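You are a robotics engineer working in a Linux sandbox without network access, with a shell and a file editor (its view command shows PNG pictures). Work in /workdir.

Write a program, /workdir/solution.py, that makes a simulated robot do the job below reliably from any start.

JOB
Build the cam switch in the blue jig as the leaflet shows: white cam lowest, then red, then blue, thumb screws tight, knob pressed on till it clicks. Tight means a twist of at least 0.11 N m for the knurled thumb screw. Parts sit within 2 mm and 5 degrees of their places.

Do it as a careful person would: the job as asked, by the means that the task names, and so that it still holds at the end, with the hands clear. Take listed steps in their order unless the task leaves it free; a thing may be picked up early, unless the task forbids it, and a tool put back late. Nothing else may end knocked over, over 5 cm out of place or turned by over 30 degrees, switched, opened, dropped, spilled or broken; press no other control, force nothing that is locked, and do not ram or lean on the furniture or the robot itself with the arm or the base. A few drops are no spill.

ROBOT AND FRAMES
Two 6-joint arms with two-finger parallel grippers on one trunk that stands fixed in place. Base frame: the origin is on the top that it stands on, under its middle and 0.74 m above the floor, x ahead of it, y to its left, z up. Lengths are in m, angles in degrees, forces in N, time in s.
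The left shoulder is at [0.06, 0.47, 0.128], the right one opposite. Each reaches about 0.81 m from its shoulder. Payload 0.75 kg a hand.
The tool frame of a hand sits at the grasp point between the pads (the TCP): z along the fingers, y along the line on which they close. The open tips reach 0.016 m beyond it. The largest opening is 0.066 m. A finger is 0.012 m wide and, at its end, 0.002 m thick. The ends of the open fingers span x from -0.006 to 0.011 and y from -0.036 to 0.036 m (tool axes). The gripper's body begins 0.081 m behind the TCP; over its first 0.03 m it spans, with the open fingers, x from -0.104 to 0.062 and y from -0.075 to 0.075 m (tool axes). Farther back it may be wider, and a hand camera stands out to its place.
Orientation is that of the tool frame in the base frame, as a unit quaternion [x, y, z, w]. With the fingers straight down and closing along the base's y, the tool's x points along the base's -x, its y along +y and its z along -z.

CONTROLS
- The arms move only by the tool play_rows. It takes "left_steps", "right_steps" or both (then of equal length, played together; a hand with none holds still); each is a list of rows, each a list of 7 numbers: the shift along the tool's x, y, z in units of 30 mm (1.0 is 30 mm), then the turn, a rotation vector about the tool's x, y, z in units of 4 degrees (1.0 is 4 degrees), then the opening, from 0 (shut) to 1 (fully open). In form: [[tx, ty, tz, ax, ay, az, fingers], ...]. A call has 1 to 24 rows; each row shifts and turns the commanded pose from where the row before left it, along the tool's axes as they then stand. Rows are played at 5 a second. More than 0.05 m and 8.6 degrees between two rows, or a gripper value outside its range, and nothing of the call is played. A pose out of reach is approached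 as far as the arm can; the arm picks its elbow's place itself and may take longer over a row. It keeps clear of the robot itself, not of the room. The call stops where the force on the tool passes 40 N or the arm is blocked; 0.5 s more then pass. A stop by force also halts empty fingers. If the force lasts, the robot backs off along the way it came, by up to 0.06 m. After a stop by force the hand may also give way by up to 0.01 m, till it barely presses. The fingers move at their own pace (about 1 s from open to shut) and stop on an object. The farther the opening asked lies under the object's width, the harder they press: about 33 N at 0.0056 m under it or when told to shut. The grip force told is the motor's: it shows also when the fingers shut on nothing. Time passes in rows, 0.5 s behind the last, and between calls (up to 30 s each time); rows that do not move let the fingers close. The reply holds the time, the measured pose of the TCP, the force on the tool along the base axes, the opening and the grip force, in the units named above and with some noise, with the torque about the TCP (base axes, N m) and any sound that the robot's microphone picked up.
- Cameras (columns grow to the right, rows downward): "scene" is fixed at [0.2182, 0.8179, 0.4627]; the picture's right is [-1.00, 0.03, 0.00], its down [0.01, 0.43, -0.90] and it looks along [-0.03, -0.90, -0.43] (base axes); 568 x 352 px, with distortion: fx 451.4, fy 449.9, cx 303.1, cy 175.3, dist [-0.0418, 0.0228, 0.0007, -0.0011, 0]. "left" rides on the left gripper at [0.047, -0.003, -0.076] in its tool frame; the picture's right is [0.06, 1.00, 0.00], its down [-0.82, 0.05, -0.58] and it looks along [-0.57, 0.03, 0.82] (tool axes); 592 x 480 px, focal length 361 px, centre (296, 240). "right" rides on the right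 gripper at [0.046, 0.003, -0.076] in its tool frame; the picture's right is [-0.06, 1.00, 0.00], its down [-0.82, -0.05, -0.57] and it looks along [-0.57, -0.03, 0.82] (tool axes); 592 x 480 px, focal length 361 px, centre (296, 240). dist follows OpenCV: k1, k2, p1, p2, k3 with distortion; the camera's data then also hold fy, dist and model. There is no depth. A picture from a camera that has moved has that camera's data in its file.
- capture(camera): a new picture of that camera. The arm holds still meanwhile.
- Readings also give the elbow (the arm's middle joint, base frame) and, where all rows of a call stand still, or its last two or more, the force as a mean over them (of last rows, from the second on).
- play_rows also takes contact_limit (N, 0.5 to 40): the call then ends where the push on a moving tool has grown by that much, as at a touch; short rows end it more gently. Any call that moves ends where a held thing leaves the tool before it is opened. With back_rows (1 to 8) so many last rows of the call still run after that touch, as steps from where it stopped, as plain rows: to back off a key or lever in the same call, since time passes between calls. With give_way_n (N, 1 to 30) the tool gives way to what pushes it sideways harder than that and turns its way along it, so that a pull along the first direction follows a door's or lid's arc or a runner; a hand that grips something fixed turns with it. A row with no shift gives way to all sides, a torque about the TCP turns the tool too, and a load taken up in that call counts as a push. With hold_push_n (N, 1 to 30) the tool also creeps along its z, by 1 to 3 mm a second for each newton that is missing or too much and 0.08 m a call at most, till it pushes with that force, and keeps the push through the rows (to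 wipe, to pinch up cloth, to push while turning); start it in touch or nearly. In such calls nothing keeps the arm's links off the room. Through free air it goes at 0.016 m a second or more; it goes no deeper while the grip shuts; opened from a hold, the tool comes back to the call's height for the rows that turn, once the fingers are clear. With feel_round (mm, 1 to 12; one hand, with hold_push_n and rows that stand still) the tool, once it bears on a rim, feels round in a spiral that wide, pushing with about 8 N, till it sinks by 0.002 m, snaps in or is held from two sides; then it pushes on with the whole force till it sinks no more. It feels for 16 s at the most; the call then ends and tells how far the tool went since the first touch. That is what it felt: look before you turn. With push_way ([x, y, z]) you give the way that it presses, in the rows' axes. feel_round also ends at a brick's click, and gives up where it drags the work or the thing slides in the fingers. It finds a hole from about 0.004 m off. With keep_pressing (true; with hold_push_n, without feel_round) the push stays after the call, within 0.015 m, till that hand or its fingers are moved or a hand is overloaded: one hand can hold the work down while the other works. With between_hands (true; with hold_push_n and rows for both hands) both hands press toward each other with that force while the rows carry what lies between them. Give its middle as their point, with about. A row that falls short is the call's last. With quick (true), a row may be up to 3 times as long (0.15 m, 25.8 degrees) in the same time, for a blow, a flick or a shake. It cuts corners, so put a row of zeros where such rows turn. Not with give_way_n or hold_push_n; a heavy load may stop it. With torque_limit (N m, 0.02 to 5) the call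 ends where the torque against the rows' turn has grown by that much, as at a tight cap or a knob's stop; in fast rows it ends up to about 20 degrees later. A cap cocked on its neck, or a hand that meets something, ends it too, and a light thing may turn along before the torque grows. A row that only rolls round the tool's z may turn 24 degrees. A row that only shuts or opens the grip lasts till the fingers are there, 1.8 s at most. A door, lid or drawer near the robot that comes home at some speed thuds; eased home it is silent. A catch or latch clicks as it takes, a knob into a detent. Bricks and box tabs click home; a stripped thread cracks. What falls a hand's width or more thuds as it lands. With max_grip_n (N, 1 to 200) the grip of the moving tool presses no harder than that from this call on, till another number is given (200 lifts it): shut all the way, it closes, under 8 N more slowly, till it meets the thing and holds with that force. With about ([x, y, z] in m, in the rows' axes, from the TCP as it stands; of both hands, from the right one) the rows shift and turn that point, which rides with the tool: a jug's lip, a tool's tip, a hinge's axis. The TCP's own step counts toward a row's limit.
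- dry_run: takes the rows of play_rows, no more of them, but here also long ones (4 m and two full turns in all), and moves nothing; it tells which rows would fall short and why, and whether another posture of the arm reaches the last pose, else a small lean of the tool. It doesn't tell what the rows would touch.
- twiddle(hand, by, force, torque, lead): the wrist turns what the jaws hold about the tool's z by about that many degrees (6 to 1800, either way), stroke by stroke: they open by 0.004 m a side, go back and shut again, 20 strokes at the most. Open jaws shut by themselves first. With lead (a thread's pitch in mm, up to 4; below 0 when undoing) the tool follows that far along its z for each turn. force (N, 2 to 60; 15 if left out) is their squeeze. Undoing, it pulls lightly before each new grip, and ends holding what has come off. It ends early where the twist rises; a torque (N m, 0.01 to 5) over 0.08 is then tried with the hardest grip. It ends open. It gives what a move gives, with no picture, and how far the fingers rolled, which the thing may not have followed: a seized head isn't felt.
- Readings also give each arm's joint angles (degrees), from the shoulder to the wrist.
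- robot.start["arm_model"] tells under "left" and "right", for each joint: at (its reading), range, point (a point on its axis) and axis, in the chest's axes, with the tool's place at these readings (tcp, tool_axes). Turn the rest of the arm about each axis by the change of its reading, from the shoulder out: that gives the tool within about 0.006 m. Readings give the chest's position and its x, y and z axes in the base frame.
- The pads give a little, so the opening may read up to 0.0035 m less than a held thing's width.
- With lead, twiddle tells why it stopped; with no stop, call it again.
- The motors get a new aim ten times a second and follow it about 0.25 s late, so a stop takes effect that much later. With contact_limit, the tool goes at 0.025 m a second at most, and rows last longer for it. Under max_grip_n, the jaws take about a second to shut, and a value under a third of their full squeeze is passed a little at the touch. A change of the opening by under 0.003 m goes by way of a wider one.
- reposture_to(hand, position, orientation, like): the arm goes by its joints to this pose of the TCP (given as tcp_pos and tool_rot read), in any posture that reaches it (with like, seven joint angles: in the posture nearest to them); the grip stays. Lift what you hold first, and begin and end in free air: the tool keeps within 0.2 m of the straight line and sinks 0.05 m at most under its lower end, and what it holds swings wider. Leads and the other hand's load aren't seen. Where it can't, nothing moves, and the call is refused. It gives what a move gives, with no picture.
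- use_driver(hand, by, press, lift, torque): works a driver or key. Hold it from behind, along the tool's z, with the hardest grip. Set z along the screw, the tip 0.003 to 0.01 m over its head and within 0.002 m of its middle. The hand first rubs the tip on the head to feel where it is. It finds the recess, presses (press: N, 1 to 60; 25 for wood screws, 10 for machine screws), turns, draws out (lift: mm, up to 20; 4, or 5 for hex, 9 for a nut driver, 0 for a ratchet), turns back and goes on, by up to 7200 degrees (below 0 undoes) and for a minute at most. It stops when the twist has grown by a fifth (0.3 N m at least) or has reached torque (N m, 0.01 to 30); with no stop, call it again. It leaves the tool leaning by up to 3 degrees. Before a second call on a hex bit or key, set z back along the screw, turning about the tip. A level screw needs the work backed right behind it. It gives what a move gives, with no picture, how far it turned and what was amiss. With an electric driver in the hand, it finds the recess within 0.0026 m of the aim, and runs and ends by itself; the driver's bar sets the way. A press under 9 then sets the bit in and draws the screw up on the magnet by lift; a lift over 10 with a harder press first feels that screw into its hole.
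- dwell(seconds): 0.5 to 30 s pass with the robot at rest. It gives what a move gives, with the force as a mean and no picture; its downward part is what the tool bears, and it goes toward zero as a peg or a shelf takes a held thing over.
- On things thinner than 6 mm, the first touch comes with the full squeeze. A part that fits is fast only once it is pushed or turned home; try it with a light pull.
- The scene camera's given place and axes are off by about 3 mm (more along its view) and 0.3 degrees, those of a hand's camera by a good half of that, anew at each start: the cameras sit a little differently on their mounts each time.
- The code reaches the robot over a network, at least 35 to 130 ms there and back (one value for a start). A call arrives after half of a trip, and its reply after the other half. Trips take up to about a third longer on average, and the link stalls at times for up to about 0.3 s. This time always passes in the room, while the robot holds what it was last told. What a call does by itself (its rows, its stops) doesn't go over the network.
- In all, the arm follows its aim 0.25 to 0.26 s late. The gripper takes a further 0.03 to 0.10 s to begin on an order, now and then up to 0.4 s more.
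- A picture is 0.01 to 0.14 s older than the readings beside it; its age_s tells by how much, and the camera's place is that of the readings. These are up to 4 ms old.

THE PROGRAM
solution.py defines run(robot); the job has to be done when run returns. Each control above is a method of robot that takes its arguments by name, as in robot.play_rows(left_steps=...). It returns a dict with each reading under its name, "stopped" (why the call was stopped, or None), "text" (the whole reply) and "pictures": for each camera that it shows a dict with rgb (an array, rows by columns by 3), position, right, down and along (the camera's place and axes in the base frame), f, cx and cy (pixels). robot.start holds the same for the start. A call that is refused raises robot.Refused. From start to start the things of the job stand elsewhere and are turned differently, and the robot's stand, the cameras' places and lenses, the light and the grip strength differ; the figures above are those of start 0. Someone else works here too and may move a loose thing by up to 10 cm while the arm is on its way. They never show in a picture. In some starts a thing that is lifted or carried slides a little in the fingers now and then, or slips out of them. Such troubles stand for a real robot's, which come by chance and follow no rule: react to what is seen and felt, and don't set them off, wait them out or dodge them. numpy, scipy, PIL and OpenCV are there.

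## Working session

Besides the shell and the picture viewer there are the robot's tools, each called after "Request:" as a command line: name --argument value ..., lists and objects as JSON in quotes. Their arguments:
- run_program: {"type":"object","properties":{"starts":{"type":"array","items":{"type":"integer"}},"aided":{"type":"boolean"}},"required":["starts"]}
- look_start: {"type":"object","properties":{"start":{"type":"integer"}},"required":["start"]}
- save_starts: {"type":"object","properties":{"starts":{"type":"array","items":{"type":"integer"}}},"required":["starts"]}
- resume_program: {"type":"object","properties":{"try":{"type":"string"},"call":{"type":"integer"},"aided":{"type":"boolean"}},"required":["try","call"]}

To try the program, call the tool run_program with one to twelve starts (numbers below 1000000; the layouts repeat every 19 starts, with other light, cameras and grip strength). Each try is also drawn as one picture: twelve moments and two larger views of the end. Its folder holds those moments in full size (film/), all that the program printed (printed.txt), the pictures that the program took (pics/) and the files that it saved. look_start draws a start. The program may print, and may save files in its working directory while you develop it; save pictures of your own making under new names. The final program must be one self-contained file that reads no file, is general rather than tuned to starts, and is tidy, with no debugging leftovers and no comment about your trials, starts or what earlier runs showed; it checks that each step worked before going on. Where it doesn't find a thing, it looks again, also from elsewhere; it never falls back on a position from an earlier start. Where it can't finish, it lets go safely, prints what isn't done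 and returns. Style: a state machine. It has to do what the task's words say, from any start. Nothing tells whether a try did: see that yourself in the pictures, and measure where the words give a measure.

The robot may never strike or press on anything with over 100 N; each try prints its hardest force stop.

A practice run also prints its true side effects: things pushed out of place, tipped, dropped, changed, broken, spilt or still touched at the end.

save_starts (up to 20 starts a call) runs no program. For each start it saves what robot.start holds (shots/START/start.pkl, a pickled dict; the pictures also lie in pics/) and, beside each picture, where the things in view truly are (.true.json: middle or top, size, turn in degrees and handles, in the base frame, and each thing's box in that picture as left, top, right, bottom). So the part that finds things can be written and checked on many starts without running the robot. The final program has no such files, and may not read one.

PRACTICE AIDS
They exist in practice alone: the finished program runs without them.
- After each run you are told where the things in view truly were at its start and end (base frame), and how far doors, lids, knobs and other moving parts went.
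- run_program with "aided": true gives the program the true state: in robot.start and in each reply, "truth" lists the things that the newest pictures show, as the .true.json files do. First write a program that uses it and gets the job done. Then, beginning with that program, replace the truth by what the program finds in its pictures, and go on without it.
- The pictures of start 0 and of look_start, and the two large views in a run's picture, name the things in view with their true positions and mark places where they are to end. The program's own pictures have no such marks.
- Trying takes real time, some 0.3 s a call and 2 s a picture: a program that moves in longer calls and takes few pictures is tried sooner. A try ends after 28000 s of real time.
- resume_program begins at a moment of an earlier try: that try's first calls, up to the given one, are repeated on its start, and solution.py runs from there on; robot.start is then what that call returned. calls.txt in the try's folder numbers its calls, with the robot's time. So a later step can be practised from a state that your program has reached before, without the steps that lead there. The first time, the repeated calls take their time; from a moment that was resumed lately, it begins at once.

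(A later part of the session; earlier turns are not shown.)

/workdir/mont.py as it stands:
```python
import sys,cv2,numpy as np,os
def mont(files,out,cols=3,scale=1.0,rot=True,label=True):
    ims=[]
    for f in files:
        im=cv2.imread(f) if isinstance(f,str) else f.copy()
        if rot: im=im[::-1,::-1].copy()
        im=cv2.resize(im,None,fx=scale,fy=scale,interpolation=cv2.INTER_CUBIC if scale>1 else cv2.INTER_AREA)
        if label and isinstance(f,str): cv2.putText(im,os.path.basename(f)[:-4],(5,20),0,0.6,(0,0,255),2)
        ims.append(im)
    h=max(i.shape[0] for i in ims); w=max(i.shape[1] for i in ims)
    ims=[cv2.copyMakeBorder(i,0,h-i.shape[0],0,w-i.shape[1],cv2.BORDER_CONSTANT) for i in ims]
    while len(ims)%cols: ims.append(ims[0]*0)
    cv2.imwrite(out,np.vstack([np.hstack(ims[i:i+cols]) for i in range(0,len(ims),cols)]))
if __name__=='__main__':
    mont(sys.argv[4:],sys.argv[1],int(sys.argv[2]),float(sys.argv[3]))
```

```bash
cd /workdir; cat src/find.py src/parts.py src/model.py
```

```text
# ---------------------------------------------------------------- finding things on the table

Kind = namedtuple('Kind', 'count colour radius height period')
KINDS = {
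    'jig': Kind(1, 'blue', 45, 16, 360),
    'holder': Kind(1, 'dark', 32, 25, 180),
    'deck': Kind(3, 'grey', 32, 14, 180),
    'plate': Kind(1, 'grey', 32, 8, 180),
    'foot': Kind(1, 'dark', 34, 14, 360),
    'housing': Kind(1, 'dark', 32, 12, 180),
    'dial ring': Kind(1, 'yellow', 21, 7, 180),
    'knob': Kind(1, 'red', 17, 16, 180),
    'star wheel': Kind(1, 'brass', 14, 8, 180),
    'red cam': Kind(1, 'red', 13, 11, 180),
    'blue cam': Kind(1, 'blue', 13, 11, 180),
    'white cam': Kind(1, 'pale', 13, 11, 180),
    'bridge': Kind(6, 'coppered', 11, 9, 180),
}
LARGE = [name for name, kind in KINDS.items() if kind.radius > 30]
LOOSE = np.array([9, 9, 9, 0.06, 0.06, 0.1])
LYING = np.array([6, 6, 2, 0.012, 0.012, 0.15])


class View(Picture):
    """A hand camera's picture, with the arm's state when it was taken."""

    def __init__(self, data, model, joints, mount, opening):
        super().__init__(data)
        self.model, self.joints, self.mount = model, joints, mount
        Fingers(opening).mask(self, inverse(mount))
        self.colours = self.sort_colours()

    def camera(self):
        return self.model.tool(self.joints) @ self.mount

    def place(self, in_world):
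        return inverse(self.camera()) @ in_world

    def faces(self, in_world):
        """Whether a place is near enough and within the picture."""
        point = self.place(in_world)[:3, 3]
        return 20 < point[2] < 420 and bool(self.shows(self.project(point)))

    def sort_colours(self):
        """Masks of the parts' colours, measured against the table's green."""
        level = np.log(cv2.GaussianBlur(self.tone, (0, 0), 0.8) + 5)
        tint = np.dstack([level[..., 0] - level[..., 1], level[..., 2] - level[..., 1], level[..., 1]])
        green = self.free & (np.hypot(tint[..., 0] + 0.18, tint[..., 1] + 0.12) < 0.11)
        table = np.median(tint[green], 0) if green.sum() > 3000 else (-0.17, -0.12, 4.9)
        red, blue, light = np.moveaxis(tint - table, 2, 0)
        solid = np.hypot(red, blue) > 0.1
        neutral = solid & (np.hypot(red - 0.17, blue - 0.13) < 0.14)
        colours = {'table': ~solid, 'red': (red > 0.6) & (blue > -0.15), 'blue': (blue > 0.27) & (red < 0.1),
                   'yellow': (blue < -0.5) & (red < 0.5), 'brass': (blue < -0.15) & (red < 0.45),
                   'grey': neutral & (light > -0.4), 'pale': neutral & (light > -0.9), 'dark': neutral & (light < 0.1),
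                   'copper': (red > 0.3) & (blue < 0.05), 'glare': (light > 0.25) | ((light > 0.1) & (blue < 0))}
        colours['coppered'] = solid & ~colours['blue'] & (red < 0.95) & (colours['copper'] | (np.abs(light) > 0.3))
        return colours

    def silhouette(self, shape, place, grown=0):
        covered = np.zeros(self.free.shape, np.uint8)
        points = carry(place, shape.points)
        if points[:, 2].min() > 5:
            hull = cv2.convexHull(np.round(self.project(points)).astype(np.int32))
            cv2.fillConvexPoly(covered, hull, 1)
            if grown:
                cv2.polylines(covered, [hull], True, 1, 2 * grown)
        return covered > 0


def seeds_of(view, kind, taken):
    """Places on the table where a patch of a part's colour and size stands out."""
    camera, cell = view.camera(), 2.0
    corner = camera[:2, 3] + 110 * unit(camera[:2, 2]) - 300
    grid = np.stack(np.meshgrid(np.arange(300), np.arange(300)), -1) * cell + corner
    seen = carry(inverse(camera), np.dstack([grid, np.full((300, 300), kind.height)]))
    pixels = view.project(seen)
    valid = (view.shows(pixels) & (seen[..., 2] > 20)).astype(np.float32)
    patch = view.sample((view.colours[kind.colour] & ~taken).astype(np.float32), pixels) * valid
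    inner, outer = (cv2.GaussianBlur(patch, (0, 0), k * kind.radius / cell) for k in (0.55, 1.1))
    table = view.sample(view.colours['table'].astype(np.float32), pixels) * valid
    green, shown = (cv2.GaussianBlur(layer, (0, 0), 1.4 * kind.radius / cell) for layer in (table, valid))
    contrast = (inner - outer) * (seen[..., 2] < 420) * (green > 0.4 * shown)
    peaks = (contrast > 0.1) & (contrast == cv2.dilate(contrast, np.ones((kind.radius,) * 2)))
    return grid[peaks][np.argsort(-contrast[peaks])]


def best_fit(view, name, guesses, radius, spread, blockers=()):
    """Fits a part from the most promising of some guessed poses."""
    members = [(SHAPES[name], np.eye(4))]
    depth = max(guesses[0][2, 3], 50)
    tries = sorted((slide(view, members, guess, int(radius * view.focal / depth) + 2, blockers) + (guess,)
                    for guess in guesses), key=lambda tried: -tried[0])
    fit, guess = max(((fit_edges(view, members, guess, spread, blockers, (6, 3, 2), start), guess)
                      for _, start, guess in tries[:3]), key=lambda tried: tried[0].score)
    return polished(view, members, guess, spread, fit, blockers) if name in LARGE and 0.5 < fit.score < 0.8 else fit


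def merit(view, name, fit, taken):
    """How surely a fit is that part: by its edges, its colour, the table round it and how much of it shows."""
    shape, kind = SHAPES[name], KINDS[name]
    facing = shape.facing(inverse(fit.place)[:3, 3])
    inside = view.silhouette(shape, fit.place) & view.free
    around = view.silhouette(shape, fit.place, 7) & ~view.silhouette(shape, fit.place, 2) & view.free & ~taken
    if fit.score < 0.6 or fit.count < 0.65 * shape.weights[facing].sum() or inside.sum() < 60 or around.sum() < 30:
        return 0.0
    table = view.colours['table']
    if (view.colours[kind.colour] & ~taken)[inside].mean() < 0.3 or table[inside].mean() > 0.5 or table[around].mean() < 0.45:
        return 0.0
    return (fit.score - 0.5) * fit.count


def search(view, names, spread, taken, blockers=(), known=()):
    """Every part of these names in a view, as (name, fit, merit); marks the pixels that they take."""
    found = []
    for name in names:
        kind = KINDS[name]
        turns = np.radians(np.arange(0, kind.period, 10 if kind.radius > 20 else 15))
        groups = [[view.place(upright((*seed, 0), turn)) for turn in turns]
                  for seed in seeds_of(view, kind, taken)[:kind.count + 5]]
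        groups += [[view.place(place)] for other, place in known if other == name and view.faces(place)]
        for guesses in groups:
            fit = best_fit(view, name, guesses, 0.5 * kind.radius, spread, blockers)
            found.append((merit(view, name, fit, taken), name, fit))
    kept = []
    for score, name, fit in sorted(found, key=lambda entry: -entry[0]):
        body = view.silhouette(SHAPES[name], fit.place)
        if score and taken[body].mean() < 0.4:
            taken |= body
            kept.append((name, fit, score))
    return kept


def tipped_screw(view, place, before, trust):
    """Tips a held screw toward or from the camera till its light threaded end lies on the picture's."""
    front = unit(inverse(place)[:3, 3] * (1, 1, 0))
    side = np.cross(Z, front)
    across = np.array([(0, -4.2), (2, -1.1), (2.3, 0), (2, 1.1), (0, 4.2)]) @ (front, side)
    points = np.r_[np.linspace(34, 16, 7), np.linspace(12, 2, 5), -2.5, -4.5][:, None, None] * Z + across
    places = np.array([place @ pose(94 * Z, rotation_of(side * tip)) @ pose(-94 * Z) for tip in np.radians(np.arange(-7, 7.1, 0.125))])
    level = np.log(view.sample(view.tone, np.array([view.project(carry(tried, points)) for tried in places])) + 10)
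    tone = np.concatenate([level.mean(-1, keepdims=True), 3 * (level - level.mean(-1, keepdims=True))], -1)
    shank, thread = tone[:, :7, 1:4].mean(2), tone[:, 7:12, 1:4].mean(2)
    usual = thread.mean(1, keepdims=True)

    def contrast(first, second, pool=np.mean):
        return np.log(pool(np.linalg.norm(first - second, axis=-1), 1) + 0.08)

    scores = (contrast(thread[:, :2].mean(1, keepdims=True), shank[:, -1:])
              + contrast(thread[:, -2:].mean(1, keepdims=True), tone[:, 12:, 1:4].mean(1))
              + contrast(usual, tone[:, 9:12, ::4].reshape(len(places), -1, 4)) / 2
              - contrast(shank[:, 1:], shank[:, :-1], np.max) - contrast(thread, usual)
              - 4 * np.maximum(0, shank[:, -1, 0] - usual[:, 0, 0] - 0.1)
              - 3 * np.maximum(0, np.linalg.norm(usual[:, 0, 1:], axis=1) - 0.35))
    shifts = (places - before)[:, :3, 3] @ place[:3, :3] @ front
    return places[np.argmax(scores + trust * np.exp(-np.square(shifts / 0.8)))]

# ---------------------------------------------------------------- the parts (mm; z from the underside)

SIDES = (1, -1)
CORNERS = [(a, b) for a in SIDES for b in SIDES]


def slab(top, bottom=0.0):
    """A square layer of the switch with its two screw holes."""
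    body = Block(box(29, 29, 3.1), [(bottom, 0.6), (bottom + 0.6, 0), (top - 0.5, 0), (top, 0.5)], faint=(0,))
    return [body] + [Block(oval(3.15), [(bottom, 0), (top - 1, 0), (top, -1)], (21 * s, 21 * s), hole=True, faint=(0,))
                     for s in SIDES]


def pins(top):
    return [Block(oval(3.75), [(top, 0), (top + 2.9, 0), (top + 5, 1.55)], (21 * s, -21 * s)) for s in SIDES]


def well(radius, top):
    return [Block(oval(radius), [(3, 0), (top - 0.6, 0), (top, -0.6)], hole=True),
            Block(oval(7.85), [(0, 0), (3, 0)], hole=True, faint=(0,))]


def tang(top):
    return Block(box(6, 3.5), [(top - 10.2, 0), (top - 2, 0), (top, 1.2)])


def mark(outline, height, at=(0, 0)):
    return Block(outline, [(height, 0)], at)


def cam(turn):
    return [Block(oval(12.1, 9.9, turn), [(0, 0), (14, 0)]), tang(25)]


def star_outline():
    angles = np.arange(16) * np.pi / 8
    return np.c_[np.cos(angles), np.sin(angles)] * np.tile([13.75, 11.25], 8)[:, None]


SHAPES = {name: Shape(blocks) for name, blocks in {
    'jig': [Block(box(64.1, 42.05, 5), [(0, 0.6), (0.6, 0), (16, 0)], faint=(0,)),
            Block(box(50, 39, 6), [(16, 0), (22, 0)]),
            Block(box(40.45, 29.45, (0, 0, 9.3, 0)), [(16, 0), (20.5, 0), (22, -1.5)], hole=True)]
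    + [Block(oval(4.4), [(16, 0), (17.5, 0)], (57.1 * a, 30.1 * b)) for a, b in CORNERS]
    + [mark(oval(2.05), 22, (45.7 * a, 18.1 * b)) for a, b in CORNERS],
    'foot': [Block(box(40, 29, (1.5, 1.5, 9.1, 1.5)), [(0, 1), (1.2, 0), (6.7, 0)], faint=(0,)),
             Block(box(29, 29, 3.1), [(6.7, 0), (17.5, 0), (18, 0.5)]), mark(oval(10.1), 18), tang(28.3)]
    + slab(18, 6.7)[1:] + pins(18) + [mark(oval(2.75), 8, (34.6 * s, 0)) for s in SIDES],
    'deck': slab(18) + pins(18) + well(12.95, 18)
    + [Block(box(5.3, 12.3), [(3.2, 0), (17.2, 0), (18, -0.8)], (21 * s, 0), hole=True) for s in SIDES],
    'housing': slab(14) + pins(14) + well(15, 14) + [mark(box(0.65, 11), 14, (17.7 * s, 0)) for s in SIDES],
    'plate': slab(9) + [Block(oval(7.5), [(0, 0), (9, 0)], hole=True)]
    + [Block(oval(2.6), [(9, 0), (12.3, 0), (13.8, 1.3)], (14 * s, 0)) for s in SIDES],
    'bridge': [Block(box(5.05, 12.05), [(0, 0), (12, 0)])]
    + [mark(box(3.7, 11.6), 12.6)] + [mark(oval(2), 13.6, (0, 8.15 * s)) for s in SIDES],
    'white cam': cam(0),
    'red cam': cam(60),
    'blue cam': cam(120),
    'star wheel': [Block(star_outline(), [(0, 0), (10.1, 0)], core=Block(oval(11.25), [(0, 0), (10.1, 0)])),
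                   Block(oval(6.95), [(10.1, 0), (28.4, 0), (29.2, 0.8)]), tang(39.2)],
    'dial ring': [Block(oval(20.5), [(0, 0.6), (0.6, 0), (8.8, 0)], faint=(0,)),
                  Block(oval(7.7), [(0, 0), (8.8, 0)], hole=True)]
    + [mark(box(2.7, 0.6), 8.8, (16.25 * s, 0)) for s in SIDES]
    + [mark(oval(radius), 8.8, (0, 16 * s)) for s in SIDES for radius in (1.8, 2.7)],
    'knob': [Block(oval(12.4), [(0, 0), (11, 0)]), Block(box(6.2, 20, 3.6), [(11.8, 0), (26.2, 0), (27, 0.8)]),
             mark(box(1, 18.6), 27)],
    'holder': [Block(box(40.2, 31, 3), [(0, 0), (2, 0)], faint=(0,)), Block(box(40.1, 17.9, 4), [(2, 0), (45, 0)])]
    + [mark(oval(3.5), 45, (24 * s, 0)) for s in SIDES] + [mark(oval(3.75), 2.5, (0, 24.5 * s)) for s in SIDES],
    'screw': [Block(oval(2.3), [(0, 0), (86, 0)]), mark(oval(2.35), 14), Block(oval(7.6), [(86, 0), (101.8, 0)])],
    'screw head': [Block(oval(7.5), [(86.4, 0), (101.6, 0)])],
}.items()}


class Fingers:
    """The outline of both fingers in the tool's frame, as the hand's camera sees it."""
    OUTLINE = np.array([(-22.9, 5.85, -42.1), (-1.74, 0, 16.4), (7.97, 0.55, 17.9), (13.54, 15.1, -11.8)])

    def __init__(self, opening):
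        self.lines = np.array([(self.OUTLINE + (0, opening / 2, 0)) * (1, s, 1) for s in SIDES])
        pieces = [(a, b, int(np.linalg.norm(b - a))) for line in self.lines for a, b in zip(line, line[1:])]
        self.points = np.vstack([np.linspace(a, b, 2 * n + 1)[1::2] for a, b, n in pieces])
        self.tangents = np.vstack([np.tile(unit(b - a), (n, 1)) for a, b, n in pieces])
        self.weights = np.ones(len(self.points))

    def facing(self, eye):
        return np.arange(len(self.points))

    def mask(self, picture, place):
        """Marks the pixels that the fingers cover."""
        covered = np.zeros(picture.free.shape, np.uint8)
        for (root, heel, tip, back), side in zip(self.lines, SIDES):
            root, knee = root + (root - heel) * 0.15, back + (back - tip) * 0.68
            corners = [root, heel, tip, knee, knee + (0, 90 * side, 0), root + (0, 130 * side, 0)]
            cv2.fillPoly(covered, [np.round(picture.project(carry(place, corners))).astype(np.int32)], 1)
        picture.free = cv2.dilate(covered, np.ones((7, 7), np.uint8)) == 0


class ArmModel:
    """Where a tool truly is for its joint readings: joint offsets, sag and a shift of the shoulder."""
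    SPREAD = np.r_[np.radians([1, 0.6, 0.6, 2.2, 1.5, 2.5, 0.3, 0.5, 0.3, 0.6]), 2, 2, 2]

    def __init__(self, side):
        self.shoulder = np.array([60.0, 470.0 * side, 128.0])
        self.errors = np.zeros(13)

    def moments(self, joints):
        """How hard gravity turns each joint, on a scale of about one."""
        tool, points, axes = links(self.shoulder, joints)
        turning = (np.cross(points[3] + 100 * tool[:3, 2] - points, -Z) * axes).sum(1)
        return turning[1:5] / (300, 300, 100, 100)

    def bend(self, moments):
        return self.errors[:6] + np.r_[0, self.errors[6:10] * moments, 0]

    def links(self, joints, moments=None):
        moments = self.moments(joints) if moments is None else moments
        return links(self.shoulder + self.errors[10:], joints + self.bend(moments))

    def tool(self, joints):
        return self.links(joints)[0]

    def joints(self, tool):
        """The readings at which the tool truly has this pose, or None out of reach."""
        joints = bent = joints_for(self.shoulder + self.errors[10:], tool)
        if bent is None:
            return None
        for _ in range(3):
            joints = bent - self.bend(self.moments(joints))
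        return joints if np.all((joints > JOINT_LOW) & (joints < JOINT_HIGH)) else None


class Calibration:
    """Fits both arms' errors so that what they saw lies flat on the table and the jig stays in one place."""
    PLAY = np.radians([0.05, 0.05, 0.05, 0.2, 0.15, 0.2])
    SLACK = np.diag([0.2, 0.2, 0.3, 0.002, 0.002, 0.002]) ** 2

    def __init__(self, models):
        self.models, self.sightings, self.jig = models, [], None

    def learn(self, view, fit, is_jig=False):
        seen, moments = view.mount @ fit.place, view.model.moments(view.joints)
        self.sightings.append((view.model, view.joints, moments, seen, 4 * np.linalg.inv(fit.information), is_jig))
        if is_jig and self.jig is None:
            self.jig = levelled(view.camera() @ fit.place)

    def solve(self, rounds=2):
        for _ in range(rounds):
            normal = np.diag(np.r_[np.tile(1 / ArmModel.SPREAD ** 2, 2), 1e-6, 1e-6, 1e-2])
            pull = -normal @ np.r_[self.models[0].errors, self.models[1].errors, 0, 0, 0]
            for model, joints, moments, seen, covariance, is_jig in self.sightings:
                tool, points, axes = model.links(joints, moments)
                found = tool @ seen
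                rest = self.jig if is_jig else levelled(found)
                back = rest[:3, :3].T
                twists = np.vstack([back @ np.cross(axes, found[:3, 3] - points).T, back @ axes.T])
                jacobian, first = np.zeros((6, 29)), 13 * self.models.index(model)
                jacobian[:, first:first + 13] = np.c_[twists, twists[:, 1:5] * moments, np.vstack([back, 0 * back])]
                jacobian[:, 26:] = -np.eye(6)[:, [0, 1, 5]]
                rows = slice(0, 6) if is_jig else slice(2, 5)
                noise = covariance + twists * self.PLAY ** 2 @ twists.T + self.SLACK
                miss, jacobian, weight = gap(rest, found)[rows], jacobian[rows], np.linalg.inv(noise[rows, rows])
                weight /= np.sqrt(1 + miss @ weight @ miss / 9)
                normal += jacobian.T @ weight @ jacobian
                pull -= jacobian.T @ weight @ miss
            step = np.linalg.solve(normal, pull)
            for k, model in enumerate(self.models):
                model.errors += step[13 * k:13 * k + 13]
            if self.jig is not None:
                self.jig = nudged(self.jig, [step[26], step[27], 0, 0, 0, step[28]])
```

```bash
cd /workdir; sed -n 268,298p src/job.py; cat src/devtools.py; cat an.py; cat build.py; cat odd.py
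```

```text
        guess = base @ self.plan.seat
        if name == 'bridge':
            pixels = view.project(carry(guess, list(product(np.linspace(-2.8, 2.8, 7), np.linspace(-5, 5, 9), [12.8]))))
            share = view.sample((view.colours['copper'] | view.colours['glare']).astype(np.float32), pixels).mean()
            note('copper', 100 * share)  #dev
            return share > 0.7
        blockers, lean = [(shape, base @ place) for shape, place in self.bench.members()], 0.002 if name == 'screw' else 0.03
        fit = best_of(fit_edges(view, members, guess, np.array([0.5, 0.5, 5, lean, lean, 0.08]), blockers, (5, 3, 2),
                                guess @ pose((0, 0, by))) for by in (0, 3, 6, 10, 14))
        off = gap(guess, fit.place)
        note_fit(view, 'placed', members, fit, blockers, off)  #dev
        return fit.score > 0.42 and abs(off[2] - 0.3) < 3

    # -- states: finding

    def survey(self):
        """Looks over the table with both hands' cameras."""
        for arm in self.arms:
            arm.regain_aim()
            for angle, reach, turn in SURVEY:
                heading = -arm.side * np.radians(angle)
                position = arm.model.shoulder * (1, 1, 0) + (reach * np.cos(heading), reach * np.sin(heading), 190)
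                arm.move(nudged(hanging(position, heading - arm.side * np.radians(turn)), [0, 0, 0, 0, 0.21, 0]), 45, 1)
                self.views.append(arm.look())
        self.bench.find_jig(self.views)
        if self.bench.jig is None:
            return self.give_up
        for view in self.views:
            self.bench.ground.add(view, view.silhouette(SHAPES['jig'], view.place(self.bench.jig), 12))
        return self.calibrate


import pickle, time, traceback, sys
NOTES=[]; VIEWS=[]; STATE=['',0]; CALLS=[]; SAVED=None
def note(*a): NOTES.append((STATE[0],STATE[1],len(CALLS),*a))
def note_view(arm,view):
    view.number=len(CALLS); note('view',arm.hand,view.joints,view.mount,arm.opening(),arm.model.errors.copy(),view.focal)
def note_fit(view,what,members,fit,blockers,extra):
    nm={id(s):n for n,s in SHAPES.items()}
    note('fit',what,view.number,[(nm.get(id(s)),p) for s,p in members],fit.place,fit.score,fit.count,[(nm.get(id(s)),p) for s,p in blockers],extra)
def note_state(b,state):
    STATE[:]=state.__name__,len(b.bench.built); note('state',b.link.reading['time'],time.process_time())
    if state.__name__ in ('choose','give_up','finish'):
        note('map',b.bench.jig,[(t.name,t.pose,dict(t.votes)) for t in b.bench.things],list(b.bench.built),[(a.model.errors.copy(),a.lags.copy(),a.mount) for a in b.arms],b.bench.ground.depth.astype(np.float16) if not b.bench.built else None)
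    if state.__name__=='choose' and not b.attempts:
        ms=[a.model for a in b.arms]; g=b.bench.ground
        note('saved',dict(sight=[(ms.index(s[0]),*s[1:]) for s in b.bench.calibration.sightings],jig=b.bench.jig,things=[(t.name,t.pose,dict(t.votes)) for t in b.bench.things],built=list(b.bench.built),
            arms=[(a.model.errors.copy(),a.lags.copy(),a.mount,a.aim,a.sure_of_aim,a.grip) for a in b.arms],ground=(np.packbits(g.green),np.packbits(g.covered))))
def restore(robot,S):
    Arm.measure_mount=lambda s,p:None; pics=robot.start.get('pictures') or {}
    if pics: robot.start['pictures']={h:list(pics.values())[0] for h in ('left','right')}
    b=Builder(robot); B=b.bench; B.calibration.jig=S['jig']; B.built=S['built']
    B.calibration.sightings=[(b.arms[s[0]].model,*s[1:]) for s in S['sight']]
    for n,p,v in S['things']: t=Thing(n,p); t.votes=v; B.things.append(t)
    for a,s in zip(b.arms,S['arms']): a.model.errors,a.lags,a.mount,a.aim,a.sure_of_aim,a.grip=s
    B.ground.green,B.ground.covered=[np.unpackbits(x).reshape(280,200)>0 for x in S['ground']]
    b.survey=b.choose; b.run()
def note_plan(b):
    p=b.plan; note('plan',p.cost,p.arm.hand,p.thing.name,p.thing.pose,p.hold.taking,p.hold.width,p.opening,p.seat,p.hold.cost)
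class Recorder:
    def __init__(s,robot): s.robot=robot; s.start=robot.start; s.Refused=robot.Refused
    def __getattr__(s,name):
        def call(**k):
            CALLS.append([name,k,None]); r=getattr(s.robot,name)(**k); CALLS[-1][2]={a:b for a,b in r.items() if a not in ('pictures',) and (a!='text' or name not in ('play_rows','capture'))}; return r
        return call
_run=run
def run(robot):
    try: restore(Recorder(robot),SAVED) if SAVED else _run(Recorder(robot))
    except Exception: print(traceback.format_exc()[-350:]); note('error',traceback.format_exc())
    pickle.dump((NOTES,CALLS),open('notes.pkl','wb')); print(STATE)
def dev_end(b):
    B=b.bench; out=[]
    for k,s in list(enumerate(STEPS))[len(B.built):]:
        B.built=[(x.name,upright(x.seat)) for x in STEPS[:k]]; c=len(CALLS); t=time.process_time()
        p=b.first_feasible(b.plans(B.named(s.name)))
        if p is None: out.append(f'{s.name}:NONE{[t_.pose[:2,3].round().tolist() for t_ in B.named(s.name)]}/{len(CALLS)-c}')
        else:
            note('feas',k,p.cost,p.arm.hand,p.thing.pose,tuple(p.hold),len(CALLS)-c,time.process_time()-t); B.things.remove(p.thing)
            if p.cost>90 or len(CALLS)-c>30: out.append(f'{s.name}{p.thing.pose[:2,3].round().tolist()}:{p.cost:.0f}/{len(CALLS)-c}')
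    print(*out); B.built=[]
    return None
"""an.py RUN [steps a-b] [-v]: timeline.   show(): overlays"""
import pickle,sys,glob,json,os
for f_ in ('geom','kin','model','track','parts','find','arm','room','bench','job'): exec(open(f'/workdir/src/{f_}.py').read())
s_=open('/workdir/pmodels.py').read(); exec(s_[s_.index('def loadpic'):])
from mont import mont
np.set_printoptions(linewidth=220,suppress=True,precision=1)
I=np.eye(4)
def note(*a): pass
def note_fit(*a): pass
def dq(s): return np.r_[s[:3],np.degrees(s[3:])]
def load(run): return pickle.load(open(f'/workdir/runs/{run}/notes.pkl','rb'))
def pic_file(run,N,number):
    fs=sorted((f for f in glob.glob(f'/workdir/runs/{run}/pics/*.png') if not os.path.basename(f).startswith('000')),key=lambda f:int(os.path.basename(f).split('_')[0]))
    return fs[[n[2] for n in N if n[3]=='view'].index(number)]
def view_of(run,N,number):
    e=[n for n in N if n[3]=='view' and n[2]==number][0]; hand,q,M,op,err,f=e[4:10]
    m=ArmModel(1 if hand=='left' else -1); m.errors=err; fn=pic_file(run,N,number)
    d=json.load(open(fn[:-4]+'.json')); d['rgb']=cv2.imread(fn)[...,::-1]; v=View(d,m,q,M,op); v.number=number; return v
def render(run,N,number,out=480,full=False,only=None,w=None):
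    v=view_of(run,N,number); F=[n for n in N if n[3]=='fit' and n[5]==number and (only is None or n[4] in only)]; px=[]; c=np.array([296,240.]); ww=592
    for n in F:
        p,t,_=visible_edges(v,[(SHAPES[a],b) for a,b in n[6]],n[7],[(SHAPES[a],b) for a,b in n[10]]); px.append(v.project(carry(n[7],p)))
        if n[4] in ('held','placed','screw') and len(p) and not full: c=(px[-1].min(0)+px[-1].max(0))/2; ww=w or max(220,(px[-1].max(0)-px[-1].min(0)).max()+60)
    s=-out/ww; M=np.array([[s,0,out/2-s*c[0]],[0,s,out/2-s*c[1]]])
    im=cv2.warpAffine(v.rgb[...,::-1],M,(out,out),flags=cv2.INTER_CUBIC); im=(255*(im/255.)**0.7).astype(np.uint8)
    for n,p in zip(F,px):
        col={'held':(255,0,255),'placed':(255,0,255),'stack':(0,255,255)}.get(n[4],(0,128,255))
        for q in (p*s+M[:,2])[::1 if ww<400 else 2]: cv2.circle(im,(int(q[0]*16),int(q[1]*16)),10,col,-1,cv2.LINE_AA,4)
    cv2.putText(im,f'{run[4:]} #{number} '+' '.join(f'{n[4][:5]} {n[8]:.2f}' for n in F[:3]),(4,16),0,.5,(0,0,255),1,cv2.LINE_AA)
    return im
def timeline(run,lo=0,hi=99,verbose=False):
    N,C=load(run); line=''
    for n in N:
        st,k,c,w=n[:4]; a=n[4:]
        if not lo<=k<=hi: continue
        if w=='state': print(line); line=f'[{k} {st} t{a[0]:.0f} c{c}]'
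        elif w=='fit':
            if a[0] in ('held','stack','placed','screw'): line+=f' #{a[1]}{a[0]} {a[4]:.2f}/{a[5]:.0f}'+(f'{dq(a[7])}' if a[0]!='stack' or verbose else '')
        elif w=='plan': line+=f' cost {a[0]:.1f} {a[1]} {a[2]} at {a[3][:2,3].round()} tilt {np.degrees(np.arccos(-a[4][2,2])):.0f} w{a[5]} o{a[6]}'
        elif w=='settle':
            line+=f' s{a[1]}{dq(a[2]) if verbose else round(float(np.linalg.norm(a[2][:2])),1)}' if verbose else f' s{np.linalg.norm(a[2][:2]):.1f}'+(f'@{a[3]:.0f}' if len(a)>3 and a[1]==0 else '')
        elif w=='align': line+=f' AL{dq(a[0])}'
        elif w=='sink': line+=f' sink{a[1]:.1f}>{a[2][2]:.1f}F{a[3][2]:.0f}'
        elif w=='grip': line+=f' grip {a[0]:.1f} {a[1]} {dq(a[2])}'
        elif w=='keyed': line+=f' key{np.round(np.array(a[1])*100)}'
        elif w in ('view','lag','step','map','saved'): pass
        elif w=='mount': line+=f' mount {a[1]:.2f}{dq(a[2])[:3]}'
        else: line+=f' {w} '+' '.join(f'{x:.1f}' if isinstance(x,float) else str(x) for x in a)
    print(line)
if __name__=='__main__':
    r=(sys.argv[2] if len(sys.argv)>2 else '0-99').split('-'); timeline(sys.argv[1],int(r[0]),int(r[-1]),'-v' in sys.argv)
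def crop(v,members,place,out=260,w=None,text='',blockers=()):
    p,_,_=visible_edges(v,members,place,blockers); px=v.project(carry(place,p))
    c=(px.min(0)+px.max(0))/2 if len(p) else v.project(place[:3,3]); ww=w or (px.max(0)-px.min(0)).max()+50; s=-out/ww
    M=np.array([[s,0,out/2-s*c[0]],[0,s,out/2-s*c[1]]]); im=cv2.warpAffine(v.rgb[...,::-1],M,(out,out),flags=cv2.INTER_CUBIC)
    for q in px*s+M[:,2]: cv2.circle(im,(int(q[0]*16),int(q[1]*16)),14,(255,0,255),-1,cv2.LINE_AA,4)
    cv2.putText(im,text,(3,14),0,.45,(0,0,255),1,cv2.LINE_AA); return im
def sheet(ims,cols,f='v/a.png'):
    ims=list(ims)+[0*ims[0]]*(-len(ims)%cols); cv2.imwrite(f,np.vstack([np.hstack(ims[i:i+cols]) for i in range(0,len(ims),cols)]))
"""build.py final | build.py LIMIT [resume RUN STEP] [extra code...]"""
import sys,pickle,base64,zlib
P=['geom','kin','model','track','parts','find','arm','room','bench','job']
s=''.join(open(f'/workdir/src/{p}.py').read() for p in P); A=sys.argv[1:]
if A[0]=='final':
    s=''.join(l for l in s.splitlines(True) if not l.rstrip().endswith('#dev'))
else:
    s+=open('/workdir/src/devtools.py').read()+f'LIMIT={A[0]}\n'
    if A[1:2]==['resume']:
        N,C=pickle.load(open(f'/workdir/runs/{A[2]}/notes.pkl','rb')); n=[n for n in N if n[3]=='saved' and n[1]==int(A[3])][0]
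        s+=f"import base64,zlib\nSAVED=pickle.loads(zlib.decompress(base64.b64decode({base64.b64encode(zlib.compress(pickle.dumps(n[4])))!r})))\n"; print('resume at call',n[2],C[n[2]-1][0]); A=A[3:]
    s+='\n'.join(A[1:])+'\n'
open('/workdir/solution.py','w').write(s); compile(s,'solution.py','exec'); print(len(s.splitlines()),'lines')

import symtable,builtins,ast
top=symtable.symtable(s,'s','exec'); known={x.get_name() for x in top.get_symbols() if x.is_assigned() or x.is_imported() or x.is_namespace()}|set(dir(builtins))
def walk(t):
    for x in t.get_symbols():
        if x.is_referenced() and x.is_global() and x.get_name() not in known: print('UNDEFINED',x.get_name(),'in',t.get_name())
    for c in t.get_children(): walk(c)
walk(top)
T=ast.parse(s); have={n.name for n in ast.walk(T) if isinstance(n,ast.FunctionDef)}|{n.attr for n in ast.walk(T) if isinstance(n,ast.Attribute) and isinstance(n.ctx,ast.Store)}|{n.id for n in ast.walk(T) if isinstance(n,ast.Name) and isinstance(n.ctx,ast.Store)}
for n in ast.walk(T):
    if isinstance(n,ast.Attribute) and ast.unparse(n.value) in ('self','arm','self.bench','self.plan.arm','plan.arm','view') and n.attr not in have|{'arm','number'}: print('NO ATTR',ast.unparse(n))
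"""odd.py RUN: anything off the straight path"""
from an import *
for r in sorted(glob.glob(f'runs/{sys.argv[1]}_start*/notes.pkl')):
    r=r.split('/')[1]; N,C=load(r); out=[]; S=[n for n in N if n[3]=='state']
    for a,b in zip(S,S[1:]):
        if b[0] in('mend','let_go','seek','set_down','give_up') or (b[0]=='choose' and a[0] not in('check','calibrate','let_go','seek','mend','set_down')) or (a[0],b[0]) in(('insert','align'),('tighten','reach_head'),('reach_head','reach_head'),('check','reach_head')) or (a[0]=='check' and b[0]=='choose' and a[1]==b[1]):
            out.append(f'{b[1]}:{a[0][:4]}>{b[0][:4]}')
    for n in N:
        if n[3]=='stopped' and n[0]!='tighten': out.append(f'[{n[1]} {n[0]} c{n[2]} {str(n[4])[-150:-50] if "held" not in str(n[4]) else "held left"}]')
        if n[3] in('refused','error'): out.append(f'[{n[3]} {n[4][-200:]}]')
        if n[3]=='doubt' and np.linalg.norm(n[6][:3])>1.5 and n[5]>n[4]: out.append(f'{n[1]}slid{dq(n[6])[[0,2,4]]}')
    F=max((np.linalg.norm(c[2][h+'_wrist_force']),i) for i,c in enumerate(C) if c[2] and 'left_wrist_force' in c[2] for h in('left','right'))
    print(r[9:],f'F{F[0]:.0f}@{[n for n in S if n[2]<=F[1]][-1][:2]}',' '.join(out))
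```

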